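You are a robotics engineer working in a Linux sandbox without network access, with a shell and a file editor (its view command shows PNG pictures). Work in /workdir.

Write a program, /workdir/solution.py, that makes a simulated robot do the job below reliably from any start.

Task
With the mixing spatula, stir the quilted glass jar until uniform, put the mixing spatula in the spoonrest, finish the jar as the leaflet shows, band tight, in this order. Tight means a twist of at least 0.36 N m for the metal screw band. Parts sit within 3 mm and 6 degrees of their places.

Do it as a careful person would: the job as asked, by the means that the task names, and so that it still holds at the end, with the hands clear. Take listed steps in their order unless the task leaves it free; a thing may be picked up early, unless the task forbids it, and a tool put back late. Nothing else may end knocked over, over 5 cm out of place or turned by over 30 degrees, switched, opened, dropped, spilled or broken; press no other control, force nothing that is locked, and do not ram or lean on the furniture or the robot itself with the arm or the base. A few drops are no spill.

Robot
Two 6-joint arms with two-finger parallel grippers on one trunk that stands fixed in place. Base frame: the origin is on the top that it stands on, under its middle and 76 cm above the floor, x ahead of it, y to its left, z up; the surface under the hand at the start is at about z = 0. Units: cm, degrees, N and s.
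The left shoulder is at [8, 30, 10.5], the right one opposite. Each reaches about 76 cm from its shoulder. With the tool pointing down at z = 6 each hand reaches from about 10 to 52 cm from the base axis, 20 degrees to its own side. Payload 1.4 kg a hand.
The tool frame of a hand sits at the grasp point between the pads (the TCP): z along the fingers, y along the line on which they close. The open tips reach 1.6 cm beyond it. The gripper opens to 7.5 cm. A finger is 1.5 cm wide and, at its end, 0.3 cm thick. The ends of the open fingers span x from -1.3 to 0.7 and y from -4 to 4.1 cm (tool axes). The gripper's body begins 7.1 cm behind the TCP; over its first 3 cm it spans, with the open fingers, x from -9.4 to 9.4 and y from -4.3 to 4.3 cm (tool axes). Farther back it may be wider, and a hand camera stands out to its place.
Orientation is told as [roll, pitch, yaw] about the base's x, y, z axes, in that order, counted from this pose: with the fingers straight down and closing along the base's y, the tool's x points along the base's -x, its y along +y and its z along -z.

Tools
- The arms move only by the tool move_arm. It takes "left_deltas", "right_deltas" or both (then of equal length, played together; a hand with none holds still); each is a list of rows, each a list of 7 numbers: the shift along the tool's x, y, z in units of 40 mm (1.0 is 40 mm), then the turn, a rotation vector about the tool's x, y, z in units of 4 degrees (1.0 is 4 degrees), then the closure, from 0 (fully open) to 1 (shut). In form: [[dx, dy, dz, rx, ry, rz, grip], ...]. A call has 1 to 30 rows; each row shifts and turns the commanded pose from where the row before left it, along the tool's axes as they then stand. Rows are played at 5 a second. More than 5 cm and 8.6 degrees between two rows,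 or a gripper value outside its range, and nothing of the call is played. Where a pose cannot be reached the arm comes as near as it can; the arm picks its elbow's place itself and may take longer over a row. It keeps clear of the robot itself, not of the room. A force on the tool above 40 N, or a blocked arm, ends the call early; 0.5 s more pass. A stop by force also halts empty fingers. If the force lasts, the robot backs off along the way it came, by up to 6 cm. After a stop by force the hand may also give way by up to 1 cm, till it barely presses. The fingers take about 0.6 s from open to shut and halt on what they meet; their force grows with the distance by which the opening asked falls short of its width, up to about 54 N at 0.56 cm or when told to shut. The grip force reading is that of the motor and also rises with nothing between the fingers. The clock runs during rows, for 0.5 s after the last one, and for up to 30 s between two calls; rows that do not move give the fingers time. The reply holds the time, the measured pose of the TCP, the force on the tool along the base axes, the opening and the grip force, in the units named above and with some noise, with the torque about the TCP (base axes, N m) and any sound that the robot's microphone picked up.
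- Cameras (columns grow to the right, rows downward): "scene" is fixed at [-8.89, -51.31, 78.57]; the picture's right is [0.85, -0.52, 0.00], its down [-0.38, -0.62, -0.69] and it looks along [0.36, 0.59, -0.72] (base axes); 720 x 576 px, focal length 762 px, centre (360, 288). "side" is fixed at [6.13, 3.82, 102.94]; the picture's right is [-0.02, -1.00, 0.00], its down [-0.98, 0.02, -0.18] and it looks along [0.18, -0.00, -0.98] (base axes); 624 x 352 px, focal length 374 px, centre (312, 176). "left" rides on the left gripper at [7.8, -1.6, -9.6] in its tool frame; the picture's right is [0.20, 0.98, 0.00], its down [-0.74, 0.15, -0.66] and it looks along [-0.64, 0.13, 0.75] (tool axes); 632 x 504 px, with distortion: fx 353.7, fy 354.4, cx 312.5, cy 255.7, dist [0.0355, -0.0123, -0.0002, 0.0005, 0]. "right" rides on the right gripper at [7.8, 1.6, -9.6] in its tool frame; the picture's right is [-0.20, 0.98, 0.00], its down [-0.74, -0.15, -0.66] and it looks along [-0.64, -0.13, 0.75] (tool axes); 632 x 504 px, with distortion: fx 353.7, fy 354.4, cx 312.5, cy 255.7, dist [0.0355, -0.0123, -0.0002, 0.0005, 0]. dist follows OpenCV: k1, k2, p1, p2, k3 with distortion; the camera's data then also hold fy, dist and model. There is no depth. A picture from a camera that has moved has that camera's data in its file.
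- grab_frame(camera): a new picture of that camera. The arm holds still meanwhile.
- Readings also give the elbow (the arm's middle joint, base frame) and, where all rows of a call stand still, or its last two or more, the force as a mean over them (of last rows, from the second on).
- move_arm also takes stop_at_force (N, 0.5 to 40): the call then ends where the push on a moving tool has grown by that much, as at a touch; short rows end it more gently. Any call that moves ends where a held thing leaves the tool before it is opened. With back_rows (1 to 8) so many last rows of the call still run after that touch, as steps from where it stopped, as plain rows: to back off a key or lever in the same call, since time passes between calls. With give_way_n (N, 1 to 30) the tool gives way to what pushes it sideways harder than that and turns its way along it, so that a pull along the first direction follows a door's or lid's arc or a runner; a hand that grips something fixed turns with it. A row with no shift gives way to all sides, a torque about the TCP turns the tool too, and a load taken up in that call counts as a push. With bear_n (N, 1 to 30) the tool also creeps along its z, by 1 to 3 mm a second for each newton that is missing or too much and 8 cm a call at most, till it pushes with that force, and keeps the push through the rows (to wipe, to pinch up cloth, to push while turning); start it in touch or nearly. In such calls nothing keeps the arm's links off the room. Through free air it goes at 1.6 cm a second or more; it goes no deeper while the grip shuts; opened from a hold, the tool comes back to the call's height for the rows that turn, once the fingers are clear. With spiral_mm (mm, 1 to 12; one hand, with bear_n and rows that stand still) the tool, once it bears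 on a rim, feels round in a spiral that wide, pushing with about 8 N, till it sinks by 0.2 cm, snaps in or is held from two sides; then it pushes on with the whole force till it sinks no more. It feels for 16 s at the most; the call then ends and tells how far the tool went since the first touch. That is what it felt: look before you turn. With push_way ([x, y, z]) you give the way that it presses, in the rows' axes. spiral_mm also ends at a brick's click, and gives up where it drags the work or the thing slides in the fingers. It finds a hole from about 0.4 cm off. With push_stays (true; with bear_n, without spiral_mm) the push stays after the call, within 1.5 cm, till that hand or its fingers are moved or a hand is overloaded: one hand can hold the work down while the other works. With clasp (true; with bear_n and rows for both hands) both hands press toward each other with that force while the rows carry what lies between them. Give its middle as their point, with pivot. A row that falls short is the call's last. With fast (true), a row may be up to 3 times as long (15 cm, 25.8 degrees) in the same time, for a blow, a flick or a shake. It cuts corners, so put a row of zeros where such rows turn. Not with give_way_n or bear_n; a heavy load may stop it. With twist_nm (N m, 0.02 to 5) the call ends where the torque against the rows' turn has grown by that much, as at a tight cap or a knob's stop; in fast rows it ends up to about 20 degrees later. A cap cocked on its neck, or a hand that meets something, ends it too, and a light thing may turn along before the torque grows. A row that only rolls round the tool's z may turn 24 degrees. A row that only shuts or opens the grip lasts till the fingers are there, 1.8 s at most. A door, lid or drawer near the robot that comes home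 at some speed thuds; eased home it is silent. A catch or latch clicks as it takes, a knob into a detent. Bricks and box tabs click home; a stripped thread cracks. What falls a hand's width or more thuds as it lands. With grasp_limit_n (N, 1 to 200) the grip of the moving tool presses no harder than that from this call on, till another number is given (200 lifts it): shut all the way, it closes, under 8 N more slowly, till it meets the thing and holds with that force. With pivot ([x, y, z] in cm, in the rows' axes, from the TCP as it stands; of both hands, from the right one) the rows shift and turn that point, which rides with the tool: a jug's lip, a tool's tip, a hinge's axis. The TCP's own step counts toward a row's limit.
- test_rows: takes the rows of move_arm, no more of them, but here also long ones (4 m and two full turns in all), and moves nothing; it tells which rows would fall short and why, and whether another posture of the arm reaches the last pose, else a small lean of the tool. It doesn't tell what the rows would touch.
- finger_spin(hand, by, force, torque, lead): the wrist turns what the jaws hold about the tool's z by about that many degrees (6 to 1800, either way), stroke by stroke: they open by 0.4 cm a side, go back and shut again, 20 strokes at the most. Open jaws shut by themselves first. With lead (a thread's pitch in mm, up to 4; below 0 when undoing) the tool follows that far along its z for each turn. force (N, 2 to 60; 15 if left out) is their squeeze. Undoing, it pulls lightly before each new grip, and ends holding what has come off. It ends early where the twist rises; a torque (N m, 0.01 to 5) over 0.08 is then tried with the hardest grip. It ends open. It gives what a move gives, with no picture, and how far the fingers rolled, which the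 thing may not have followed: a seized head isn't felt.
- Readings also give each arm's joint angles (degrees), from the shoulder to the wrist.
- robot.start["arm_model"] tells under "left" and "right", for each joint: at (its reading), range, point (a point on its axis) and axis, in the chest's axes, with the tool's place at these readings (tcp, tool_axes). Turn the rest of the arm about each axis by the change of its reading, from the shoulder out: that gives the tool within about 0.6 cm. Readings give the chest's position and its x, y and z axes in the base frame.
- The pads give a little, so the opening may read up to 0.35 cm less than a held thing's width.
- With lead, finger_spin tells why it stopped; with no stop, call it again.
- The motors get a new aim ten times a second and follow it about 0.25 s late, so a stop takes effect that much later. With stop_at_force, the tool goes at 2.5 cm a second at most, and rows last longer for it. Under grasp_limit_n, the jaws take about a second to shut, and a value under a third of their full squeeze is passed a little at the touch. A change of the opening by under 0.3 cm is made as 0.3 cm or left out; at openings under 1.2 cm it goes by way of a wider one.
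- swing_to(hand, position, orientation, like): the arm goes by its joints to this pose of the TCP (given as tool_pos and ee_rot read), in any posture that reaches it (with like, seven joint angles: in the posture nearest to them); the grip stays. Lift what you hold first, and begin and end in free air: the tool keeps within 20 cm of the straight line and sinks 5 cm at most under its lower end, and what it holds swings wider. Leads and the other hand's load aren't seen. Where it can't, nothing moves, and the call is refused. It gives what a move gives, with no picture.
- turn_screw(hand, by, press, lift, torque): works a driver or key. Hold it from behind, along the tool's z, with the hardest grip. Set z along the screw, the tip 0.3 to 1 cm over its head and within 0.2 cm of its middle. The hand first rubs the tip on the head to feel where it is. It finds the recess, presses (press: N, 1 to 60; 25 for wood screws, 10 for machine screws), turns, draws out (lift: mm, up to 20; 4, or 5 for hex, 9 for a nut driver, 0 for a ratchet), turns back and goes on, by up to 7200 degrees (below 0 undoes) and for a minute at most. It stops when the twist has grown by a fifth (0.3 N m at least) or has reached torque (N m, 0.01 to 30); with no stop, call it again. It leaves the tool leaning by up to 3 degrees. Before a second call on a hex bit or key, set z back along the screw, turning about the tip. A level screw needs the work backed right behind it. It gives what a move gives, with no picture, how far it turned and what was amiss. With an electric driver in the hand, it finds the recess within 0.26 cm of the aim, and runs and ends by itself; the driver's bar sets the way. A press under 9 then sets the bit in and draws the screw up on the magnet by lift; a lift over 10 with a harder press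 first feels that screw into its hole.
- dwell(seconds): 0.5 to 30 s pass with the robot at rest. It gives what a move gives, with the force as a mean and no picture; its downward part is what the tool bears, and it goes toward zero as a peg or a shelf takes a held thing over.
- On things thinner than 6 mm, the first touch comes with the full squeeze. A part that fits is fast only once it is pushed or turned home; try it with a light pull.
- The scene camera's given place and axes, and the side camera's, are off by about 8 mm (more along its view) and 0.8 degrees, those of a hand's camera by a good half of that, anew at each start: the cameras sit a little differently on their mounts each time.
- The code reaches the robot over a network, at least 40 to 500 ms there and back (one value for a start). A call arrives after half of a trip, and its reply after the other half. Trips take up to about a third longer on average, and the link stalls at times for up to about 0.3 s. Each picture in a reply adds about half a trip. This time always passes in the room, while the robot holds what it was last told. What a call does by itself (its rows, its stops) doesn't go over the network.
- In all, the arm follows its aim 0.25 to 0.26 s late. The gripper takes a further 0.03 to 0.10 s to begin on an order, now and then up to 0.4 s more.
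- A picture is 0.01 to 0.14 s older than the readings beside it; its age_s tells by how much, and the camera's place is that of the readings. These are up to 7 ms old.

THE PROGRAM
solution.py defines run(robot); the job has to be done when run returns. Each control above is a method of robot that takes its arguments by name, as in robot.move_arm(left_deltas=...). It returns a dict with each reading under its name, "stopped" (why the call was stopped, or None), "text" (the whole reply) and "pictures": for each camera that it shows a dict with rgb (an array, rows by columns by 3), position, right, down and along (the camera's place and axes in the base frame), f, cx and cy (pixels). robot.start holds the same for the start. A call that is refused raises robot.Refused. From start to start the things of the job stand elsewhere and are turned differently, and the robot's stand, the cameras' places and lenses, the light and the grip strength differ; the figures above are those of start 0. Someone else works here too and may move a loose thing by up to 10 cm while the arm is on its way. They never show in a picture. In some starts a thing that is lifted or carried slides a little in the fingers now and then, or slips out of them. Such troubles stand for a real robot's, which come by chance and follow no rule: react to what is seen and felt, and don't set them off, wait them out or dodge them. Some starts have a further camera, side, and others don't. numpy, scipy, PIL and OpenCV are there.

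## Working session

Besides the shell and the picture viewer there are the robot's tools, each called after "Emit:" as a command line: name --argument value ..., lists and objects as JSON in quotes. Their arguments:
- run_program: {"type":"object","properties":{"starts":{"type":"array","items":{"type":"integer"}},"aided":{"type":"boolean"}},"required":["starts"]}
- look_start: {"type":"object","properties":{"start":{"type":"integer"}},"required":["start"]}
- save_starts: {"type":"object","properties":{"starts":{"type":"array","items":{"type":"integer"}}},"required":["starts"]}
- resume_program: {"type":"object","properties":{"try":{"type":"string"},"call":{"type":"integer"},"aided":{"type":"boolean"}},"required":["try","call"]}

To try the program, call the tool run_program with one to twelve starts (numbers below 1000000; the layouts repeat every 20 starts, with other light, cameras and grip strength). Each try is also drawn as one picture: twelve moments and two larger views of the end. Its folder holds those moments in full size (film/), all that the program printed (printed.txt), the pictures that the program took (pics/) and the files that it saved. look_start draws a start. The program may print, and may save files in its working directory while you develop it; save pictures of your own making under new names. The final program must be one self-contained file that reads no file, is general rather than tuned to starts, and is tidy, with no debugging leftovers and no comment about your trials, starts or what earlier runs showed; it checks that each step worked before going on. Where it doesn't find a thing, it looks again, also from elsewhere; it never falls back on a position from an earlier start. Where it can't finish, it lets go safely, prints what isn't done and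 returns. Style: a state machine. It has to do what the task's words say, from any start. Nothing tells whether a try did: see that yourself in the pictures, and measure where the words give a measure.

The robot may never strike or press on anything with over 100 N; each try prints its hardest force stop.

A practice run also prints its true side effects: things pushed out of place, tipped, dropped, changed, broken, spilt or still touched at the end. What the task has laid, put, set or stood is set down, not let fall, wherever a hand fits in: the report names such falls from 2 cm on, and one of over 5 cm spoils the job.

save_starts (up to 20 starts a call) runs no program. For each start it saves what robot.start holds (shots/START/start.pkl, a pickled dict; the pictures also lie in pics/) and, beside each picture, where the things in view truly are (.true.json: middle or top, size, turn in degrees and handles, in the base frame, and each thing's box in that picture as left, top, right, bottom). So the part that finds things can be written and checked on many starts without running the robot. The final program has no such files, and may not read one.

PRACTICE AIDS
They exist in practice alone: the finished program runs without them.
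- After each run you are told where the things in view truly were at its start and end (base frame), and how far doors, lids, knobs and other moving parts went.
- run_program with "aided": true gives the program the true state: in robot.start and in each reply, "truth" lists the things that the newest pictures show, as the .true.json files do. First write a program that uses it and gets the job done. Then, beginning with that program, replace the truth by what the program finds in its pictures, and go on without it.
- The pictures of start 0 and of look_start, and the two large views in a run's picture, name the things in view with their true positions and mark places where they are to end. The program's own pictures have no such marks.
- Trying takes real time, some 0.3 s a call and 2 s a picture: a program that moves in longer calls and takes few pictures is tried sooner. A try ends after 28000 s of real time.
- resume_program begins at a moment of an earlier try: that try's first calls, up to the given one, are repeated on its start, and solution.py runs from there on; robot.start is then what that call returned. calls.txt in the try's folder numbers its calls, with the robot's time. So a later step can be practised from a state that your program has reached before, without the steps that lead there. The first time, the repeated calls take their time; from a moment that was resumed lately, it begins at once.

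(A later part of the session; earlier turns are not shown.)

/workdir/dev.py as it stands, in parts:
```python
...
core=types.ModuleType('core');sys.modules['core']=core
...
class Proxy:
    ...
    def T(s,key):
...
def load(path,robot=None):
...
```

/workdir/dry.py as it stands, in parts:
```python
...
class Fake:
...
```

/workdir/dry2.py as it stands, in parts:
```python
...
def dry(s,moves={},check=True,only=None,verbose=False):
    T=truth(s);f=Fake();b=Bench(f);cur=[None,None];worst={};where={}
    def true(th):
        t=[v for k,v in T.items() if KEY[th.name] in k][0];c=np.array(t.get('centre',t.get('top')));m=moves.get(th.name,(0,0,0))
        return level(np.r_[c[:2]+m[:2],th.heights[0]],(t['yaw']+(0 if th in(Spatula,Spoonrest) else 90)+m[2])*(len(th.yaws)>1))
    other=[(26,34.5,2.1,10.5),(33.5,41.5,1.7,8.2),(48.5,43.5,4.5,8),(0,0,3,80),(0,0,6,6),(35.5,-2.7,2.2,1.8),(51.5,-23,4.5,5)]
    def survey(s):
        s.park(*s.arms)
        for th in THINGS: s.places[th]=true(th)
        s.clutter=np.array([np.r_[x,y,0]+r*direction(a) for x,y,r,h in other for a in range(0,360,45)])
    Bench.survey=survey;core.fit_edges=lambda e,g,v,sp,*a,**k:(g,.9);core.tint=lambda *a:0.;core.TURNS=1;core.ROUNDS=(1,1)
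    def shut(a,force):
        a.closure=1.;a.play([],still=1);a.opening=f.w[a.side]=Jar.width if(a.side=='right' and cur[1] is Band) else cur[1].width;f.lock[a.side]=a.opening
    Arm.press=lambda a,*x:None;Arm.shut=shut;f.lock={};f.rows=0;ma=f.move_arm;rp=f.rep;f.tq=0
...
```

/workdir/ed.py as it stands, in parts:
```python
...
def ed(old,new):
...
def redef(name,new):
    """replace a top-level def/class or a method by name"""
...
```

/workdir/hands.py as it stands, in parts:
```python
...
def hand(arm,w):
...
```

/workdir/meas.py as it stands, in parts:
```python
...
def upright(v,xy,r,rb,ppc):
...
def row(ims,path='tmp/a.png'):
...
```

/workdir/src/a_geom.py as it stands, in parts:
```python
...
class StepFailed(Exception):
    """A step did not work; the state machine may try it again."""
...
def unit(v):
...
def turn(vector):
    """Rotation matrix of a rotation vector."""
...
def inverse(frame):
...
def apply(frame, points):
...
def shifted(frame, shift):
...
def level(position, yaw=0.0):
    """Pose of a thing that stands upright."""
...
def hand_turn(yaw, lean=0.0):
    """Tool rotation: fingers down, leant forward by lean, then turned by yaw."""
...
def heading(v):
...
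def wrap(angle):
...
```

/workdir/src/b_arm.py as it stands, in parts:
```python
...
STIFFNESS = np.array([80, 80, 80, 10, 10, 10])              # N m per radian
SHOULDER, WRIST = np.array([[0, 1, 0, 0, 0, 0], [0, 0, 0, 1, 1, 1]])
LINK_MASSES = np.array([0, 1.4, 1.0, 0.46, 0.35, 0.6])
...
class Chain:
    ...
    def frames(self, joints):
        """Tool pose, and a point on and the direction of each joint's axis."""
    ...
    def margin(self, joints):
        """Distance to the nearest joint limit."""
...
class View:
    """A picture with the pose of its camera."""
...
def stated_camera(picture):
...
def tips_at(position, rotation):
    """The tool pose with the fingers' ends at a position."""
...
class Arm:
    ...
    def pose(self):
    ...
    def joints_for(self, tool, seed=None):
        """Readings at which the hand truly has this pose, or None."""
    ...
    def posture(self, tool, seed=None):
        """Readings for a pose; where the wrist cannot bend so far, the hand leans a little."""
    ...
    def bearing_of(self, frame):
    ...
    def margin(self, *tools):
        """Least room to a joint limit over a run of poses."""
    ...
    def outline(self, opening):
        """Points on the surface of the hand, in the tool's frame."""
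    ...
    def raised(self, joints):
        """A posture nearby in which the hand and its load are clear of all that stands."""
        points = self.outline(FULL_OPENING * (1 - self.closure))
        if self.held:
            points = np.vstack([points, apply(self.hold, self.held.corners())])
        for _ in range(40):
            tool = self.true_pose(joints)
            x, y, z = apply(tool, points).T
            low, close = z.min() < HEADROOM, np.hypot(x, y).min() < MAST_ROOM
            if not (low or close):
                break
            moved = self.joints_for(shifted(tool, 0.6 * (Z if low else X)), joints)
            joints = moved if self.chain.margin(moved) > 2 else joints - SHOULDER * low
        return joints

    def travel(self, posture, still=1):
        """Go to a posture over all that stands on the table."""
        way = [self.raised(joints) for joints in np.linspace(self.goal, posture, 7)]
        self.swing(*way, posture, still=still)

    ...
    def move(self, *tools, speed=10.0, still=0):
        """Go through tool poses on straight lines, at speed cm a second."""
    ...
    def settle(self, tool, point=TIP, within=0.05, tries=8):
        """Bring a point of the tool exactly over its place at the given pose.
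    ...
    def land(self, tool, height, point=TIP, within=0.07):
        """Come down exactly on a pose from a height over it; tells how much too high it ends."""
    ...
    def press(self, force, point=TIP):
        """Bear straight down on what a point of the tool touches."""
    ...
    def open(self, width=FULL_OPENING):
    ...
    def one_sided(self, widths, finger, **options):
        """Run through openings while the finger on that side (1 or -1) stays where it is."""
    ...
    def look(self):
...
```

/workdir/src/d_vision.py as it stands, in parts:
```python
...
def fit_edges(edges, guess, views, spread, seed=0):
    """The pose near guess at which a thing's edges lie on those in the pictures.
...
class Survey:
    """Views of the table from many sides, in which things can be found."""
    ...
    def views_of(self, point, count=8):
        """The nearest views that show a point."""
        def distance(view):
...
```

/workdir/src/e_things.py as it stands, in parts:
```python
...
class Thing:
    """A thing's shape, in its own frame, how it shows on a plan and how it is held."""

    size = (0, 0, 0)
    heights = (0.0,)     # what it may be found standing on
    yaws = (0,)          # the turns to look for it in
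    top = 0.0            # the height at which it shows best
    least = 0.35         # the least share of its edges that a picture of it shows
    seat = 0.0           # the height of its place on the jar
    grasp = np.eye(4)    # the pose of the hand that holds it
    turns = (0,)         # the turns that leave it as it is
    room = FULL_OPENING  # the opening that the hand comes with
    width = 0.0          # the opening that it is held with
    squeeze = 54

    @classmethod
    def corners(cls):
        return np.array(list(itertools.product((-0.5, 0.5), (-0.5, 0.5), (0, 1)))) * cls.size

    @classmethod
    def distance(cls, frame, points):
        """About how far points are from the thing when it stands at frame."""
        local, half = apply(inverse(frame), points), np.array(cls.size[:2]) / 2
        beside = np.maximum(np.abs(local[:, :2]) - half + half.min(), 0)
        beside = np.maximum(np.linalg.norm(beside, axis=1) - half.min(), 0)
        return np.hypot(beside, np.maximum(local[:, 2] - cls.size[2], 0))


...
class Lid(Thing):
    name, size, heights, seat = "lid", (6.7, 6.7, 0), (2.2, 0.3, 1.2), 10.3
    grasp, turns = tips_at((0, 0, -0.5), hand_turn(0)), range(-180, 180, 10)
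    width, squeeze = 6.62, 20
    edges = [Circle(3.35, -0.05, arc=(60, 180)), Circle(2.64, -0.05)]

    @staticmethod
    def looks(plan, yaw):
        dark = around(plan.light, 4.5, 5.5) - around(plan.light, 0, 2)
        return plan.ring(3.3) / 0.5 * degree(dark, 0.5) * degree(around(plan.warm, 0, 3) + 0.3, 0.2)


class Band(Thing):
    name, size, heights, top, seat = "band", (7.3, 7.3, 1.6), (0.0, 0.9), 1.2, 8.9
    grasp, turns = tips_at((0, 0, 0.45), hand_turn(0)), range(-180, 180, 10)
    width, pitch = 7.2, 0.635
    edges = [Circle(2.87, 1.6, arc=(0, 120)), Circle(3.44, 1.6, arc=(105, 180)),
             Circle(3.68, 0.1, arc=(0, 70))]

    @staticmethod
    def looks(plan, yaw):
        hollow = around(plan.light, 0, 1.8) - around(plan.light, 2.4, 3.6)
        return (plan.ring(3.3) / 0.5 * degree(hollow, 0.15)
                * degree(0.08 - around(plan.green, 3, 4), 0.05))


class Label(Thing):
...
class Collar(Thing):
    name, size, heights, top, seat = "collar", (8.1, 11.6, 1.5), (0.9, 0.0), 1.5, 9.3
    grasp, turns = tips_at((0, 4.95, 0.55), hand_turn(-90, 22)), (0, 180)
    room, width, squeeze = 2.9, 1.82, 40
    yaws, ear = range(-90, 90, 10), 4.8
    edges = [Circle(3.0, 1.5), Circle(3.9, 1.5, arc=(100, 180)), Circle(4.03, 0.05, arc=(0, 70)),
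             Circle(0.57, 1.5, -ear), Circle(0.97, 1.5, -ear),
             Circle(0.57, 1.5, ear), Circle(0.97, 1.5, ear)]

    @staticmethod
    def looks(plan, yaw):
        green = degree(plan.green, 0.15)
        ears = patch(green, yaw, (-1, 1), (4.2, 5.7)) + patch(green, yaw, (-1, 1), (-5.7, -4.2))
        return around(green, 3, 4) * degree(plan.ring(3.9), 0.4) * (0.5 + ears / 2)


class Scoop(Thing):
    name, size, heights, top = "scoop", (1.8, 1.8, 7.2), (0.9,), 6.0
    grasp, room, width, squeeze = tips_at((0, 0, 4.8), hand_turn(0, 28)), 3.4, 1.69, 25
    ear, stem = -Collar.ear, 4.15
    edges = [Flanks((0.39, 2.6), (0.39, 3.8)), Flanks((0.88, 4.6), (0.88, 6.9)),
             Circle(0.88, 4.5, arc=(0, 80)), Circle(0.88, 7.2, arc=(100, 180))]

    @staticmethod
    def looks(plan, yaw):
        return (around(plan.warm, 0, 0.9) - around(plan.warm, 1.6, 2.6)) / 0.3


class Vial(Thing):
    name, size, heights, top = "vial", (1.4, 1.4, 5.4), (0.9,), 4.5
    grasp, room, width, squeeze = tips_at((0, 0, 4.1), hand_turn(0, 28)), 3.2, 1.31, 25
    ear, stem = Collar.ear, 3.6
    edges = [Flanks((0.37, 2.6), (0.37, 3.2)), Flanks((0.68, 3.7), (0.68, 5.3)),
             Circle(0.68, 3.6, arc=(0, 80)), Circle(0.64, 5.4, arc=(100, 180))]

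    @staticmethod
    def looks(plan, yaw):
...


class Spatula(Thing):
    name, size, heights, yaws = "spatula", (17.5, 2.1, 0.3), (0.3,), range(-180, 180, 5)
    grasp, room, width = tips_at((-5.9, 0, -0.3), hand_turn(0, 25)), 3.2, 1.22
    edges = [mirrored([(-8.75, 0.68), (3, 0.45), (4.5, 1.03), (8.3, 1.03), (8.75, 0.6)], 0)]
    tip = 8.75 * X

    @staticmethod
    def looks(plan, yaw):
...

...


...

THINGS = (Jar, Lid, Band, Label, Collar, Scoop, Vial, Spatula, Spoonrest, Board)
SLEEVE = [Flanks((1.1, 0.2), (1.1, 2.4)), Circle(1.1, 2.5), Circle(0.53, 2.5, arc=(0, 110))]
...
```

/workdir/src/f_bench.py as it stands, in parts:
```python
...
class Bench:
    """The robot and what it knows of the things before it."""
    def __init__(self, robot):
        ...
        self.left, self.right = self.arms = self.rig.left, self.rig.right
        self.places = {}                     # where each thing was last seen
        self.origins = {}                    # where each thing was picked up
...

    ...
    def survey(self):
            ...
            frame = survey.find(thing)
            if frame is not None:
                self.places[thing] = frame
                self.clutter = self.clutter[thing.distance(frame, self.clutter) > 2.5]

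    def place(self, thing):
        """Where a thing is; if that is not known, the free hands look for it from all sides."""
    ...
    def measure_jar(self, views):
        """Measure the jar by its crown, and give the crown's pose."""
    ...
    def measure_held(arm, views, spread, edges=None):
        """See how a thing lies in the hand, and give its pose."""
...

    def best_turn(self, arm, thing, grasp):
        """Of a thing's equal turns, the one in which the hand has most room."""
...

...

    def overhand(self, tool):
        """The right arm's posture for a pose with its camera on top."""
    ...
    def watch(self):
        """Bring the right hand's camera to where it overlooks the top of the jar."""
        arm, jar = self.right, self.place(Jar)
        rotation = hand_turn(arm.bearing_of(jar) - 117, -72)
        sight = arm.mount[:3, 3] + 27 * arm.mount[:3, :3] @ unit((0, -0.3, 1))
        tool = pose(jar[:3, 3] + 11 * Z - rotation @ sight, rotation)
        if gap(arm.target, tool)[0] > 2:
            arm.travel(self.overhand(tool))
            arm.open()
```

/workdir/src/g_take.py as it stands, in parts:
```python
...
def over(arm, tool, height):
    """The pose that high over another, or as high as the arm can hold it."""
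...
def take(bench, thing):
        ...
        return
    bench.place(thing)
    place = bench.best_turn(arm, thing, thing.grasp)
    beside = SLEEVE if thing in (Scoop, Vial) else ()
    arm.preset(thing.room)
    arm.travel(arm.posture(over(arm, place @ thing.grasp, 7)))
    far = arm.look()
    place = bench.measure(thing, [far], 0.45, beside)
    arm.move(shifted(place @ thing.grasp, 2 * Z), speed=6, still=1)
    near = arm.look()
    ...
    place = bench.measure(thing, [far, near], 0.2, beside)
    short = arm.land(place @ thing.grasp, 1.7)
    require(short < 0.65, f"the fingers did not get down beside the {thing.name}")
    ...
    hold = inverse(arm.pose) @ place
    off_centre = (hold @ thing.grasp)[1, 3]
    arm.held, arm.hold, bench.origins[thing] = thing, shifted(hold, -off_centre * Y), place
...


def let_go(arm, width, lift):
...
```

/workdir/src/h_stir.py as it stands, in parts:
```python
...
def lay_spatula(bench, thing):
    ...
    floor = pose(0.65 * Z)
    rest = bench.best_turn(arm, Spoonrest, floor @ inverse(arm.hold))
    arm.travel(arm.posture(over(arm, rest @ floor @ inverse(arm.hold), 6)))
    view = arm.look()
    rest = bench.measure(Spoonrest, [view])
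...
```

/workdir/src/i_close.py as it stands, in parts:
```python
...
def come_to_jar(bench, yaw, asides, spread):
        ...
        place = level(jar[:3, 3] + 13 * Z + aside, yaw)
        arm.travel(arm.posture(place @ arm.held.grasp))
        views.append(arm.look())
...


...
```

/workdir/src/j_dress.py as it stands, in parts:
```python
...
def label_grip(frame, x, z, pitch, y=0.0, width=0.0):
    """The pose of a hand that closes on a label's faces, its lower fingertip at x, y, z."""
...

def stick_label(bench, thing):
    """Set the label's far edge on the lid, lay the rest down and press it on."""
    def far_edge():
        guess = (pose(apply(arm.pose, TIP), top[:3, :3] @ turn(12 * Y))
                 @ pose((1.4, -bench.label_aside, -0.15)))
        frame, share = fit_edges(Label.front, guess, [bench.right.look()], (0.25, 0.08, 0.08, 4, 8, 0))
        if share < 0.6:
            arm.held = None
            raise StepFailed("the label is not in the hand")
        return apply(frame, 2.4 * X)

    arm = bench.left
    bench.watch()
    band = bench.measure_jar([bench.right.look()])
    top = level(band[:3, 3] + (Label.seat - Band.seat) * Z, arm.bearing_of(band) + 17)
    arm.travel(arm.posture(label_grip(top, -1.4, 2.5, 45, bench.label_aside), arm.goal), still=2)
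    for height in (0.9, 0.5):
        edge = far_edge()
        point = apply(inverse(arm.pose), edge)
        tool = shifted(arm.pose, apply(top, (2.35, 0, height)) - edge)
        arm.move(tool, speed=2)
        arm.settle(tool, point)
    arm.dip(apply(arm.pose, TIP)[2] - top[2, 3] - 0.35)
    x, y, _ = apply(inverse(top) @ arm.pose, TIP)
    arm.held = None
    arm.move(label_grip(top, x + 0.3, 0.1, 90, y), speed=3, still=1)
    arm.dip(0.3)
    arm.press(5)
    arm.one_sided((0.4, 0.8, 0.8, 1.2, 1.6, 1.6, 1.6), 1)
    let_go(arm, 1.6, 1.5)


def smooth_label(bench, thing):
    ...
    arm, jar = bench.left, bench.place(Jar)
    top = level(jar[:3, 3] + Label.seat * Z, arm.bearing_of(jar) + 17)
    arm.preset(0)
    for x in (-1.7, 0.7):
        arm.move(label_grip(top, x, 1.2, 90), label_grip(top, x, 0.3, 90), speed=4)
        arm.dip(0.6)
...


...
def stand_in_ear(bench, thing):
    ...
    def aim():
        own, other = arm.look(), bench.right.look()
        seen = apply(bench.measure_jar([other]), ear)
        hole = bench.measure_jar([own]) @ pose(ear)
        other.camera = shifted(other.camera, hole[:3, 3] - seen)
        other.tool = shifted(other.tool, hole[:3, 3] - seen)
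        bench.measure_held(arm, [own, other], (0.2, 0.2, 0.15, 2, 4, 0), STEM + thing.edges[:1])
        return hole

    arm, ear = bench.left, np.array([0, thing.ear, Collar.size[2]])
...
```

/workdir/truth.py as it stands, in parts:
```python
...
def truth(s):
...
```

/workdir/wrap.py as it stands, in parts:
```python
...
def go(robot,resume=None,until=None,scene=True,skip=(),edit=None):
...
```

```bash
cd /workdir && python3 -c "
from dry2 import *
b=Bench(Fake());jar=b.places[Jar]=level([31.1,5.1,0]);top=level([31.1,5.1,10.3],-30);arm=b.right
K=cKDTree(np.vstack([apply(label_grip(top,x,z,p),hand(b.left,0)) for x,z,p in((-1.4,2.5,45),(-1.2,.2,65),(-1,0,90),(.7,0,90),(.7,1.5,90))]+[apply(level([31.1,.3,z])@Scoop.grasp,hand(b.left,3.4)) for z in(6.6,12)]))
r=lambda q:None if q is None else q[3:].round()
for az in(-60,-70,-75,-80):
  for lean in(65,72,80):
    o=[]
    for dist in(24,28,32):
      rotation=hand_turn(az,-lean);sight=arm.mount[:3,3]+dist*arm.mount[:3,:3]@unit((0,-.3,1));T=pose(jar[:3,3]+11*Z-rotation@sight,rotation)
      q=arm.joints_for(T,np.array([31,26,72,79,25,93.]));o.append('%d: %s c%.1f'%(dist,r(q),K.query(apply(T,hand(arm,7.5)))[0].min()))
    print(az,lean,*o)
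for yaw in(0,-10,-20,-30):
  top=level([31.1,5.1,10.3],yaw);print(yaw,[r(b.left.joints_for(label_grip(top,x,z,p),np.array([54,22,81,79,95,-64.]))) for x,z,p in((-1.4,2.5,45),(-1,0,90))])
for az,lean,dist in((-100,55,28),(-80,50,26),(-70,50,26),(-60,50,26),(-70,40,26),(-70,30,26),(-60,35,26),(-50,35,26)):
      rotation=hand_turn(az+180,90-58-lean+17);sight=arm.mount[:3,3]+dist*arm.mount[:3,:3]@unit((0,-.1,1));T=pose(jar[:3,3]+11*Z-rotation@sight,rotation)
      print('under',az,lean,T[:3,3],(T@arm.mount)[:3,3],r(arm.joints_for(T)),K.query(apply(T,hand(arm,7.5)))[0].min())
"
```

```text
-60 65 24: [95. 28. 61.] c0.6 28: [110.  30.  55.] c2.5 32: [127.  31.  49.] c4.1
-60 72 24: [102.  23.  50.] c1.8 28: [116.  25.  43.] c3.9 32: [131.  28.  37.] c5.6
-60 80 24: [114.  18.  32.] c3.2 28: [127.  22.  26.] c4.8 32: [140.  25.  22.] c7.6
-70 65 24: [71. 25. 79.] c0.0 28: [87. 26. 70.] c1.3 32: [102.  27.  62.] c4.2
-70 72 24: [73. 19. 71.] c0.8 28: [92. 21. 59.] c2.2 32: [107.  23.  49.] c4.8
-70 80 24: [83. 12. 54.] c2.3 28: [104.  15.  39.] c3.0 32: [118.  19.  30.] c6.0
-75 65 24: [58. 25. 91.] c0.0 28: [75. 25. 80.] c0.4 32: [91. 26. 71.] c3.5
-75 72 24: [56. 18. 85.] c0.2 28: [78. 19. 70.] c1.2 32: [96. 21. 58.] c4.0
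-75 80 24: [58. 10. 76.] c2.0 28: [88. 13. 51.] c2.1 32: [107.  16.  37.] c5.2
-80 65 24: [ 45.  25. 103.] c0.0 28: [63. 25. 92.] c0.1 32: [80. 25. 80.] c2.9
-80 72 24: [ 38.  18. 102.] c0.3 28: [62. 18. 84.] c0.4 32: [84. 19. 68.] c3.4
-80 80 24: [ 25.  10. 104.] c2.0 28: [67. 10. 70.] c1.5 32: [95. 13. 46.] c4.7
0 [array([ 54., 134., -23.]), array([ 84.,  93., -38.])]
-10 [array([ 44., 131., -36.]), array([ 82.,  94., -47.])]
-20 [array([ 35., 126., -49.]), array([ 81.,  94., -56.])]
-30 [array([ 28., 119., -61.]), array([ 79.,  95., -66.])]
under -100 55 [28.35 -1.09 24.94] [25.52 -7.52 35.36] None 0.009121146200770782
under -80 50 [30.88 -1.7  22.67] [30.57 -9.58 32.45] None 0.00671188251595552
under -70 50 [32.06 -1.63 22.67] [33.13 -9.45 32.45] None 0.007324256133039299
under -60 50 [33.22 -1.36 22.67] [35.63 -8.88 32.45] None 0.012269962571855437
under -70 40 [32.72 -3.44 21.33] [ 34.33 -12.75  29.63] [104.  82. -63.] 0.016904492203825918
under -70 30 [33.29 -5.01 19.69] [ 35.35 -15.53  26.24] [ 91.  72. -68.] 0.0038423737205456557
under -60 35 [34.62 -3.78 20.55] [ 38.16 -13.26  28.  ] [103.  76. -77.] 0.015656055300349917
under -50 35 [36.1  -3.04 20.55] [ 41.24 -11.76  28.  ] None 0.017532684133408923
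```

```bash
cd /workdir && python3 -c "
from dry2 import *
b=Bench(Fake());jar=b.places[Jar]=level([31.1,5.1,0]);top=level([31.1,5.1,10.3],0);arm=b.right
K=cKDTree(np.vstack([apply(label_grip(top,x,z,p),hand(b.left,0)) for x,z,p in((-1.4,2.5,45),(-1.4,.3,45),(-1.2,.2,65),(-1,0,90),(.7,0,90),(.7,1.5,90))]+[apply(level([31.1,.3,z])@Scoop.grasp,hand(b.left,3.4)) for z in(6.6,12)]))
r=lambda q:None if q is None else q[3:].round()
for az in(-65,-72,-80):
  for lean,px in((70,-.4),(70,-.5),(76,-.4),(76,-.5)):
    o=[]
    for dist in(27,30,33):
      rotation=hand_turn(az,-lean);sight=arm.mount[:3,3]+dist*arm.mount[:3,:3]@unit((0,px,1));T=pose(jar[:3,3]+11*Z-rotation@sight,rotation)
      q=arm.joints_for(T,np.array([31,26,72,79,25,93.]));o.append('%d: %s c%.1f'%(dist,r(q),K.query(apply(T,hand(arm,7.5)))[0].min()))
    c=(T@arm.mount)[:3,3]-top[:3,3];print(az,lean,px,*o,'el%.0f az%.0f'%(np.degrees(np.arcsin(unit(c)[2])),heading(c)))
"
```

```text
-65 70 -0.4 27: [99. 25. 51.] c2.1 30: [110.  27.  45.] c3.9 33: [120.  29.  41.] c5.9 el40 az-60
-65 70 -0.5 27: [99. 26. 47.] c4.1 30: [109.  28.  42.] c5.6 33: [118.  31.  37.] c7.7 el35 az-61
-65 76 -0.4 27: [106.  21.  39.] c3.2 30: [116.  24.  34.] c4.8 33: [125.  27.  30.] c6.8 el34 az-60
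-65 76 -0.5 27: [105.  23.  36.] c5.3 30: [114.  26.  31.] c6.6 33: [123.  28.  27.] c8.5 el29 az-62
-72 70 -0.4 27: [83. 22. 63.] c2.3 30: [95. 24. 55.] c4.0 33: [106.  26.  48.] c6.0 el40 az-67
-72 70 -0.5 27: [84. 23. 58.] c3.7 30: [95. 25. 50.] c5.1 33: [105.  28.  44.] c7.3 el35 az-68
-72 76 -0.4 27: [88. 17. 51.] c3.3 30: [101.  20.  43.] c4.7 33: [111.  23.  36.] c6.9 el34 az-67
-72 76 -0.5 27: [89. 19. 47.] c4.9 30: [100.  22.  38.] c6.0 33: [110.  25.  33.] c8.1 el29 az-69
-80 70 -0.4 27: [61. 20. 82.] c1.4 30: [76. 21. 70.] c3.4 33: [90. 23. 60.] c5.6 el40 az-75
-80 70 -0.5 27: [64. 20. 75.] c3.3 30: [79. 22. 63.] c4.9 33: [91. 24. 54.] c7.2 el35 az-76
-80 76 -0.4 27: [62. 14. 74.] c2.6 30: [81. 16. 58.] c4.2 33: [95. 19. 47.] c6.6 el34 az-75
-80 76 -0.5 27: [65. 15. 66.] c4.7 30: [83. 17. 51.] c5.9 33: [95. 21. 41.] c8.1 el29 az-77
```

```bash
cd /workdir && python3 - <<'EOF'
from ed import *
ed("hand_turn(arm.bearing_of(jar) - 117, -72)","hand_turn(arm.bearing_of(jar) - 137, -70)")
ed("unit((0, -0.3, 1))","unit((0, -0.5, 1))")
ed('''            arm.travel(self.overhand(tool))
            arm.open()
''','''            arm.travel(self.overhand(tool))
            arm.open()

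    def both_views(self):
        """The crown's pose for the left hand, and both hands' pictures, made to agree on it."""
        own, other = self.left.look(), self.right.look()
        seen = self.measure_jar([other])
        crown = self.measure_jar([own])
        error = crown[:3, 3] - seen[:3, 3]
        other.camera, other.tool = shifted(other.camera, error), shifted(other.tool, error)
        return crown, [own, other]
''')
ed('''        own, other = arm.look(), bench.right.look()
        seen = apply(bench.measure_jar([other]), ear)
        hole = bench.measure_jar([own]) @ pose(ear)
        other.camera = shifted(other.camera, hole[:3, 3] - seen)
        other.tool = shifted(other.tool, hole[:3, 3] - seen)
        bench.measure_held(arm, [own, other], (0.2, 0.2, 0.15, 2, 4, 0), STEM + thing.edges[:1])
        return hole
''','''        collar, views = bench.both_views()
        bench.measure_held(arm, views, (0.2, 0.2, 0.15, 2, 4, 0), STEM + thing.edges[:1])
        return collar @ pose(ear)
''')
redef('stick_label','''
def stick_label(bench, thing):
    """Set the label's far edge on the lid, lay the rest down and press it on."""
    arm = bench.left
    bench.watch()
    bench.measure_jar([bench.right.look()])
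    top = level(bench.places[Jar][:3, 3] + Label.seat * Z)
    arm.travel(arm.posture(label_grip(top, -1.4, 2.5, 45, bench.label_aside), arm.goal), still=2)
    for height in (0.9, 0.5):
        band, views = bench.both_views()
        top = level(band[:3, 3] + (Label.seat - Band.seat) * Z)
        guess = pose(apply(arm.pose, TIP), turn(12 * Y)) @ pose((1.4, -bench.label_aside, -0.15))
        label, share = fit_edges(Label.front, guess, views[1:], (0.25, 0.08, 0.08, 4, 8, 0))
        if share < 0.6:
            arm.held = None
            raise StepFailed("the label is not in the hand")
        edge = apply(label, 2.4 * X)
        point = apply(inverse(arm.pose), edge)
        tool = shifted(arm.pose, apply(top, (2.35, 0, height)) - edge)
        arm.move(tool, speed=2)
        arm.settle(tool, point)
    arm.dip(apply(arm.pose, TIP)[2] - top[2, 3] - 0.35)
    x, y, _ = apply(inverse(top) @ arm.pose, TIP)
    arm.held = None
    arm.move(label_grip(top, x + 0.3, 0.1, 85, y), speed=3, still=1)
    arm.dip(0.3)
    arm.press(5)
    arm.one_sided((0.4, 0.8, 0.8, 1.2, 1.6, 1.6, 1.6), 1)
    let_go(arm, 1.6, 1.5)
''')
ed("Label.seat * Z, arm.bearing_of(jar) + 17)","Label.seat * Z)")
ed("label_grip(top, x, 1.2, 90), label_grip(top, x, 0.3, 90)","label_grip(top, x, 1.2, 75), label_grip(top, x, 0.3, 75)")
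EOF
cat > solution.py <<'EOF'
import sys; sys.path.insert(0,'/workdir')
from wrap import *
def run(robot):
    core.TURNS=1;core.ROUNDS=(1,1)
    go(robot)
EOF
python3 -c "
from dry2 import *
dry(8,verbose=True);dry(14);dry(0)"
```

```text
8 {} t 443 calls 166 lay lid on/joint 0.8@come_to_jar:12 [26. -1. 14.] [53. 29. 64. 86. 90. 53.] [ 29. -30.  20.] [ -0. -20. 105.  70.  90.   0.]
tighten band/hands -0.1@twist_band:93 [31.  5. 10.] [ 55. -21. 152. -17. 115.  11.] [32.  4.  5.] [ 32.  31. 101.  42.  42.  97.]
take label/collar 0.0@hold_board:18 [39. 31.  9.] [ 14. -15. 140.  17. 105. -78.] [42. 12.  4.] [ 42.  59.  38.  65.  53. -62.]
take collar/vial 0.6@take:26 [42. 18.  3.] [ 15.  22.  99.  52.  69. -71.] [ 33. -11.  15.] [  4.  13. 119.  56.  20.  82.]
14 {} t 446 calls 166 stir/o0 0.1@stir:51; lay lid on/joint 0.8@come_to_jar:12; tighten band/hands -0.1@twist_band:93; take label/collar 0.0@hold_board:18; take collar/vial 0.5@take:26
0 {} t 448 calls 166 take spatula/o0 0.0@take:26; lay lid on/joint 0.8@come_to_jar:12; tighten band/hands -0.1@twist_band:93; take label/collar 0.0@hold_board:18; take collar/vial 0.6@take:26
```

```bash
cd /workdir && cat > t.py <<'EOF'
from meas import *
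from truth import truth
d=load('006_start8/cal');S=Survey(d['views'])
vs=S.views_of(np.array([0,0,6.]),2)
st=pickle.load(open('shots/8/start.pkl','rb'));p=st['pictures']['scene'];sv=View(p,stated_camera(p))
row([upright(v,[0,0],9,(-3,22),17) for v in vs+[sv]])
arm=d['rig'].right
for s in range(20):
    t=truth(s)['mixing spatula'];T=level(t['centre'],t['yaw'])@Spatula.grasp;P=apply(T,arm.outline(3.2));k=np.hypot(P[:,0],P[:,1]).argmin();q=arm.joints_for(T)
    pts=arm.chain.frames(q)[1]
    if np.hypot(*P[k,:2])<12: print(s,t['centre'],t['yaw'],P[k],np.hypot(*P[k,:2]).round(1),q.round(),pts[4].round())
EOF
python3 t.py
```

```text
0 [16.3, -14.1, 0.3] -16.0 [-1.8  -5.36  6.57] 5.7 [ 87. -12. 140.  56. 113. 101.] [ 7. -7. 18.]
1 [25.9, -13.3, 0.3] -12.0 [ 7.24 -5.85  6.57] 9.3 [ 61.  -9. 138.  41. 112.  68.] [19. -8. 19.]
2 [17.6, -14.3, 0.3] -10.0 [-1.31 -7.5   6.57] 7.6 [ 83. -16. 143.  53. 113.  90.] [ 9. -8. 19.]
4 [27.0, -16.6, 0.3] -18.0 [ 9.22 -7.24  6.57] 11.7 [ 54. -13. 141.  42. 112.  67.] [ 20. -10.  19.]
6 [26.5, -16.3, 0.3] -25.0 [ 8.37 -7.11  6.33] 11.0 [ 56.  -9. 137.  45. 113.  78.] [20. -9. 19.]
8 [24.7, -13.4, 0.3] -8.0 [ 5.56 -7.27  6.57] 9.2 [ 63. -13. 141.  41. 112.  66.] [17. -8. 19.]
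9 [25.7, -17.6, 0.3] -17.0 [ 7.76 -8.55  6.57] 11.5 [ 55. -17. 144.  43. 112.  68.] [ 19. -11.  19.]
15 [22.6, -16.6, 0.3] -19.0 [ 4.98 -6.93  6.57] 8.5 [ 65. -16. 143.  48. 113.  81.] [ 15. -10.  19.]
```

View /workdir/tmp/a.png

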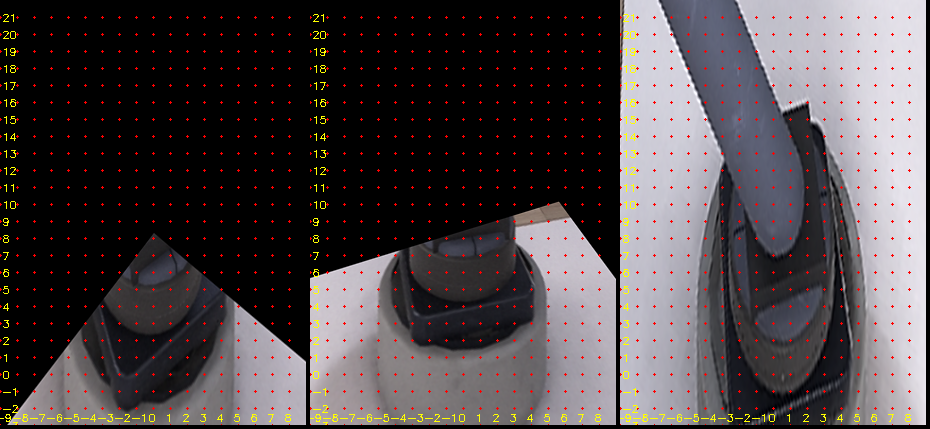

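```bash
cd /workdir && python3 - <<'EOF'
from ed import *
ed("    grasp = np.eye(4)    # the pose of the hand that holds it\n","    grasps = []          # poses of the hand that holds it, the best first\n")
ed("grasp, turns = tips_at((0, 0, -0.5), hand_turn(0)), ","grasps, turns = [tips_at((0, 0, -0.5), hand_turn(0))], ")
ed("grasp, turns = tips_at((0, 0, 0.45), hand_turn(0)), ","grasps, turns = [tips_at((0, 0, 0.45), hand_turn(0))], ")
ed("grasp, turns = tips_at((0, 4.95, 0.55), hand_turn(-90, 22)), ","grasps, turns = [tips_at((0, 4.95, 0.55), hand_turn(-90, 22))], ")
ed("grasp, room, width, squeeze = tips_at((0, 0, 4.8), hand_turn(0, 28)),","grasps, room, width, squeeze = [tips_at((0, 0, 4.8), hand_turn(0, 28))],")
ed("grasp, room, width, squeeze = tips_at((0, 0, 4.1), hand_turn(0, 28)),","grasps, room, width, squeeze = [tips_at((0, 0, 4.1), hand_turn(0, 28))],")
ed("    grasp, room, width = tips_at((-5.9, 0, -0.3), hand_turn(0, 25)), 3.2, 1.22\n","    grasps = [tips_at((-5.9, 0, -0.3), hand_turn(0, lean)) for lean in (25, 20, 15)]\n    room, width = 3.2, 1.22\n")
ed('''THINGS = (''','''class Mast(Thing):
    """The foot of the robot's own mast, at the origin."""

    name, size = "mast", (10, 10, 7)


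THINGS = (''')
ed("self.places = {}                     #","self.places = {Mast: pose()}         #")
redef('best_turn','''
    def best_grasp(self, arm, thing, grasps):
        """Of some grasps and a thing's equal turns, choose those that leave the hand most room."""
        def merit(choice):
            tool = choice[0] @ grasps[choice[1]]
            hand = apply(tool, arm.outline(thing.room))
            known = min([2.0] + [other.distance(place, hand).min()
                                 for other, place in self.places.items() if other is not thing])
            low = hand[hand[:, 2] < HEADROOM, None, :2]
            unknown = np.linalg.norm(low - self.clutter[:, :2], axis=2).min(initial=3.0)
            joints = min(arm.margin(tool, shifted(tool, 3 * Z)), 10)
            askew = abs(wrap(heading(-tool[:3, 0]) - arm.bearing_of(tool)))
            return 2 * known + unknown + joints / 5 - askew / 150 - choice[1] - 100 * (joints < 1)

        frames = [self.places[thing] @ level(0, angle) for angle in thing.turns]
        self.places[thing], rank = max(itertools.product(frames, range(len(grasps))), key=merit)
        return grasps[rank]
''')
ed('''            if frame is not None:
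                self.places[thing] = frame
                self.clutter = self.clutter[thing.distance(frame, self.clutter) > 2.5]
''','''            if frame is not None:
                self.places[thing] = frame
        for thing, frame in self.places.items():
            self.clutter = self.clutter[thing.distance(frame, self.clutter) > 2.5]
''')
ed('''    bench.place(thing)
    place = bench.best_turn(arm, thing, thing.grasp)
''','''    bench.place(thing)
    grasp = bench.best_grasp(arm, thing, thing.grasps)
''')
ed("over(arm, place @ thing.grasp, 7)","over(arm, bench.places[thing] @ grasp, 7)")
ed("shifted(place @ thing.grasp, 2 * Z)","shifted(place @ grasp, 2 * Z)")
ed("arm.land(place @ thing.grasp, 1.7)","arm.land(place @ grasp, 1.7)")
ed("(hold @ thing.grasp)","(hold @ grasp)")
ed("place @ arm.held.grasp)","place @ arm.held.grasps[0])")
ed('''    rest = bench.best_turn(arm, Spoonrest, floor @ inverse(arm.hold))
    arm.travel(arm.posture(over(arm, rest @ floor @ inverse(arm.hold), 6)))
''','''    grasp = bench.best_grasp(arm, Spoonrest, [floor @ inverse(arm.hold)])
    arm.travel(arm.posture(over(arm, bench.places[Spoonrest] @ grasp, 6)))
''')
ed("else joints - SHOULDER * low","else joints - (SHOULDER if low else SWIVEL)")
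ed("SHOULDER, WRIST = np.array([[0, 1, 0, 0, 0, 0], [0, 0, 0, 1, 1, 1]])","SWIVEL, SHOULDER, WRIST = np.array([[1, 0, 0, 0, 0, 0], [0, 1, 0, 0, 0, 0], [0, 0, 0, 1, 1, 1]])")
ed("np.linspace(self.goal, posture, 7)]","np.linspace(self.goal, posture, 10)]")
EOF
sed -i 's/(0,0,3,80),(0,0,6,6)/(-1,0,2.6,30),(0,0,5,6)/' dry2.py
python3 -c "
from dry2 import *
dry(14);dry(0);dry(17,only=('spatula','stir'));dry(2,only=('spatula','stir'))"
```

```text
14 {} t 457 calls 167 lay lid on/joint 0.8@come_to_jar:12; tighten band/hands -0.1@twist_band:93; take label/collar 0.0@hold_board:18; take collar/vial 0.5@take:26
0 {} t 459 calls 166 take spatula/mast 0.9@take:26; lay lid on/joint 0.8@come_to_jar:12; tighten band/hands -0.1@twist_band:93; take label/collar 0.0@hold_board:18; take collar/vial 0.5@take:26
17 {} t 98 calls 27 
2 {} t 97 calls 27 
```

Emit:
run_program --starts '[0,13,14]' --aided true

```text
start 0: the program crashed; ended at 46 s after 29 calls; force stops 0; side effects: none; picture: runs/046_start0/film.png
truly, at the start (base frame, cm): mixing spatula middle [16.3, -14.1, 0.3], turned -16.0 degrees; quilted glass jar middle [31.1, 5.1, 5.1], turned -90.0 degrees; spoonrest inside top [42.0, -7.5, 0.4], turned -90.0 degrees; flat metal lid middle [21.0, 13.7, 2.1], turned -93.0 degrees; round scrub label middle [43.4, 30.4, 3.9], turned -90.0 degrees; jar collar middle [42.2, 12.1, 1.7], turned -90.0 degrees; small wooden scoop middle [46.6, 24.0, 4.5], turned -90.0 degrees; essential oil vial middle [46.6, 18.5, 3.6], turned -90.0 degrees; metal screw band middle [28.5, 24.9, 0.8], turned -60.0 degrees; jar finishing board middle [43.0, 19.5, 2.0], turned -90.0 degrees; lid middle [33.5, 41.5, 7.5], turned -80.0 degrees; vanilla cap middle [26.0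, 34.5, 9.8], turned -78.0 degrees; medium measuring spoon middle [30.9, -25.0, 0.6], turned 7.0 degrees; small measuring spoon middle [29.1, -29.9, 0.5], turned -2.0 degrees; lavender oil bottle middle [33.5, 41.5, 4.0], turned -80.0 degrees; vanilla extract bottle middle [26.0, 34.5, 5.1], turned -78.0 degrees
truly, at the end (base frame, cm): mixing spatula middle [16.3, -14.1, 0.3], turned -16.0 degrees; quilted glass jar middle [31.1, 5.1, 5.1], turned -90.0 degrees; spoonrest inside top [42.0, -7.5, 0.4], turned -90.0 degrees; flat metal lid middle [21.0, 13.7, 2.1], turned -93.0 degrees; round scrub label middle [43.4, 30.4, 3.9], turned -90.0 degrees; jar collar middle [42.2, 12.1, 1.7], turned -90.0 degrees; small wooden scoop middle [46.6, 24.0, 4.5], turned -90.0 degrees; essential oil vial middle [46.6, 18.5, 3.6], turned -90.0 degrees; metal screw band middle [28.5, 24.9, 0.8], turned -60.0 degrees; small measuring spoon middle [29.1, -29.9, 0.5], turned -2.0 degrees; medium measuring spoon middle [30.9, -25.0, 0.6], turned 7.0 degrees; wooden lid rest middle [21.0, 13.7, 1.0], turned -93.0 degrees; kitchen scale middle [27.5, -47.5, 0.9], turned -90.0 degrees; large measuring spoon middle [31.5, -4.2, 0.9], turned 20.0 degrees; ramekin middle [51.5, -23.0, 2.3], turned -90.0 degrees; kitchen scale tare button middle [18.9, -53.0, 1.9], slid to -0.0 (shut 0.0, open 0.2)
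truly, parts that move: kitchen scale tare button slides from 0 (shut) to 2 (open) mm: -0 at the start, -0 to -0 on the way, -0 at the end
Traceback (most recent call last):
  File "solution.py", line 5, in run
    go(robot)
    ~~^^^^^^^
  File "/workdir/wrap.py", line 60, in go
    core.finish(bench,core.work(bench,state))
                      ~~~~~~~~~^^^^^^^^^^^^^
  File "/workdir/src/k_machine.py", line 53, in work
    if attempt(step, bench, thing):
       ~~~~~~~^^^^^^^^^^^^^^^^^^^^
  File "/workdir/src/k_machine.py", line 34, in attempt
    action(*arguments)
    ~~~~~~^^^^^^^^^^^^
  File "/workdir/wrap.py", line 52, in g
    try: return f(b,th)
                ~^^^^^^
  File "/workdir/src/k_machine.py", line 7, in <lambda>
    "survey the table": (lambda bench, thing: bench.survey(), None, "survey the table"),
                                              ~~~~~~~~~~~~^^
  File "/workdir/src/f_bench.py", line 49, in survey
    views_of = {arm: self.look_round(arm, LOOKOUTS[arm.side]) for arm in self.arms}
                     ~~~~~~~~~~~~~~~^^^^^^^^^^^^^^^^^^^^^^^^^
  File "/workdir/src/f_bench.py", line 41, in look_round
    arm.swing(posture, still=2)
    ~~~~~~~~~^^^^^^^^^^^^^^^^^^
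  File "/workdir/src/b_arm.py", line 260, in swing
    self.play(path, still)
    ~~~~~~~~~^^^^^^^^^^^^^
  File "/workdir/src/b_arm.py", line 224, in play
    self.send(rows, **options)
    ~~~~~~~~~^^^^^^^^^^^^^^^^^
  File "/workdir/src/b_arm.py", line 239, in send
    reply = self.rig.call("move_arm", **{f"{self.side}_deltas": rows}, **options)
  File "/workdir/src/b_arm.py", line 393, in call
    reply = getattr(self.robot, name)(**arguments)
  File "/workdir/dev.py", line 29, in f
    if s.hook: s.hook(name,kw,rep)
               ~~~~~~^^^^^^^^^^^^^
  File "/workdir/wrap.py", line 13, in moved
    c=np.array(t.get('centre',t.get('top')));now=(c,t.get('tilt',0),t['yaw'])
                                                                    ~^^^^^^^
KeyError: 'yaw'

start 13: the program ran to its end; ended at 548 s after 283 calls; force stops 0; side effects: none; picture: runs/046_start13/film.png
truly, at the start (base frame, cm): mixing spatula middle [25.8, -16.3, 0.3], turned 2.0 degrees; quilted glass jar middle [31.1, 5.1, 5.1], turned -90.0 degrees; spoonrest inside top [42.0, -7.5, 0.4], turned -90.0 degrees; flat metal lid middle [25.6, 14.4, 2.1], turned -93.0 degrees; round scrub label middle [43.4, 30.4, 3.9], turned -90.0 degrees; jar collar middle [42.2, 12.1, 1.7], turned -90.0 degrees; small wooden scoop middle [46.6, 24.0, 4.5], turned -90.0 degrees; essential oil vial middle [46.6, 18.5, 3.6], turned -90.0 degrees; metal screw band middle [28.5, 24.9, 0.8], turned -60.0 degrees; jar finishing board middle [43.0, 19.5, 2.0], turned -90.0 degrees; lid middle [33.5, 41.5, 7.5], turned -80.0 degrees; vanilla cap middle [26.0, 34.5, 9.8], turned -78.0 degrees; medium measuring spoon middle [30.9, -25.0, 0.6], turned 7.0 degrees; lavender oil bottle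 middle [33.5, 41.5, 4.0], turned -80.0 degrees; small measuring spoon middle [29.1, -29.9, 0.5], turned -2.0 degrees; vanilla extract bottle middle [26.0, 34.5, 5.1], turned -78.0 degrees
truly, at the end (base frame, cm): mixing spatula middle [41.9, -7.0, 0.7], turned 88.0 degrees; quilted glass jar middle [31.4, 11.6, 5.1], turned 112.0 degrees; spoonrest inside top [41.8, -7.5, 0.4], turned -91.0 degrees; flat metal lid middle [28.9, 19.6, 0.4], turned 9.0 degrees; round scrub label middle [43.4, 30.4, 3.9], turned -90.0 degrees; jar collar middle [42.2, 12.1, 1.7], turned -90.0 degrees; small wooden scoop middle [46.6, 24.0, 4.5], turned -90.0 degrees; essential oil vial middle [46.6, 18.5, 3.6], turned -90.0 degrees; metal screw band middle [35.9, 22.1, 1.4], turned 3.0 degrees; vanilla cap middle [26.0, 34.5, 9.8], turned -78.0 degrees; vanilla extract bottle middle [26.0, 34.5, 5.1], turned -78.0 degrees; lid middle [33.5, 41.5, 7.5], turned -80.0 degrees; small measuring spoon middle [29.1, -29.9, 0.5], turned -2.0 degrees; medium measuring spoon middle [30.9, -25.0, 0.6], turned 7.0 degrees; lavender oil bottle middle [33.5, 41.5, 4.0], turned -80.0 degrees; lid middle [30.0, 48.5, 7.5], turned -105.0 degrees
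! tighten the band 168  the band is no longer where it was
! tighten the band 196  the right hand missed the jar
! tighten the band 208  the right hand missed the jar
! tighten the band 274  the left hand missed the band
Not done: tighten the band; take the label; stick the label on; smooth the label; take the collar; fit the collar; seat the collar; take the scoop; stand the scoop in its ear; take the vial; stand the vial in its ear

start 14: the program ran to its end; ended at 177 s after 96 calls; force stops 0; side effects: none; picture: runs/046_start14/film.png
truly, at the start (base frame, cm): mixing spatula middle [14.2, -15.1, 0.3], turned 22.0 degrees; quilted glass jar middle [31.1, 5.1, 5.1], turned -90.0 degrees; spoonrest inside top [42.0, -7.5, 0.4], turned -90.0 degrees; flat metal lid middle [20.1, 19.4, 2.1], turned -91.0 degrees; round scrub label middle [43.4, 30.4, 3.9], turned -90.0 degrees; jar collar middle [42.2, 12.1, 1.7], turned -90.0 degrees; small wooden scoop middle [46.6, 24.0, 4.5], turned -90.0 degrees; essential oil vial middle [46.6, 18.5, 3.6], turned -90.0 degrees; metal screw band middle [28.5, 24.9, 0.8], turned -60.0 degrees; jar finishing board middle [43.0, 19.5, 2.0], turned -90.0 degrees; lid middle [33.5, 41.5, 7.5], turned -80.0 degrees; vanilla cap middle [26.0, 34.5, 9.8], turned -78.0 degrees; medium measuring spoon middle [30.9, -25.0, 0.6], turned 7.0 degrees; small measuring spoon middle [29.1, -29.9, 0.5], turned -2.0 degrees; lavender oil bottle middle [33.5, 41.5, 4.0], turned -80.0 degrees; vanilla extract bottle middle [26.0, 34.5, 5.1], turned -78.0 degrees
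truly, at the end (base frame, cm): mixing spatula middle [14.2, -15.1, 0.3], turned 22.0 degrees; quilted glass jar middle [31.1, 5.1, 5.1], turned -90.0 degrees; spoonrest inside top [42.0, -7.5, 0.4], turned -90.0 degrees; flat metal lid middle [20.1, 19.4, 2.1], turned -91.0 degrees; round scrub label middle [43.4, 30.4, 3.9], turned -90.0 degrees; jar collar middle [42.2, 12.1, 1.7], turned -90.0 degrees; small wooden scoop middle [46.6, 24.0, 4.5], turned -90.0 degrees; essential oil vial middle [46.6, 18.5, 3.6], turned -90.0 degrees; metal screw band middle [28.5, 24.9, 0.8], turned -60.0 degrees; vanilla cap middle [26.0, 34.5, 9.8], turned -78.0 degrees; vanilla extract bottle middle [26.0, 34.5, 5.1], turned -78.0 degrees; lid middle [33.5, 41.5, 7.5], turned -80.0 degrees; small measuring spoon middle [29.1, -29.9, 0.5], turned -2.0 degrees; medium measuring spoon middle [30.9, -25.0, 0.6], turned 7.0 degrees; lavender oil bottle middle [33.5, 41.5, 4.0], turned -80.0 degrees; lid middle [30.0, 48.5, 7.5], turned -105.0 degrees
! take the spatula 66  the right arm stopped: out of reach
! take the spatula 74  the right arm stopped: out of reach
! take the spatula 82  the right arm stopped: out of reach
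! take the spatula 90  the right arm stopped: out of reach
Not done: take the spatula; stir; lay the spatula in the spoonrest; take the lid; lay the lid on; centre the lid; take the band; start the band; tighten the band; take the label; stick the label on; smooth the label; take the collar; fit the collar; seat the collar; take the scoop; stand the scoop in its ear; take the vial; stand the vial in its ear
```

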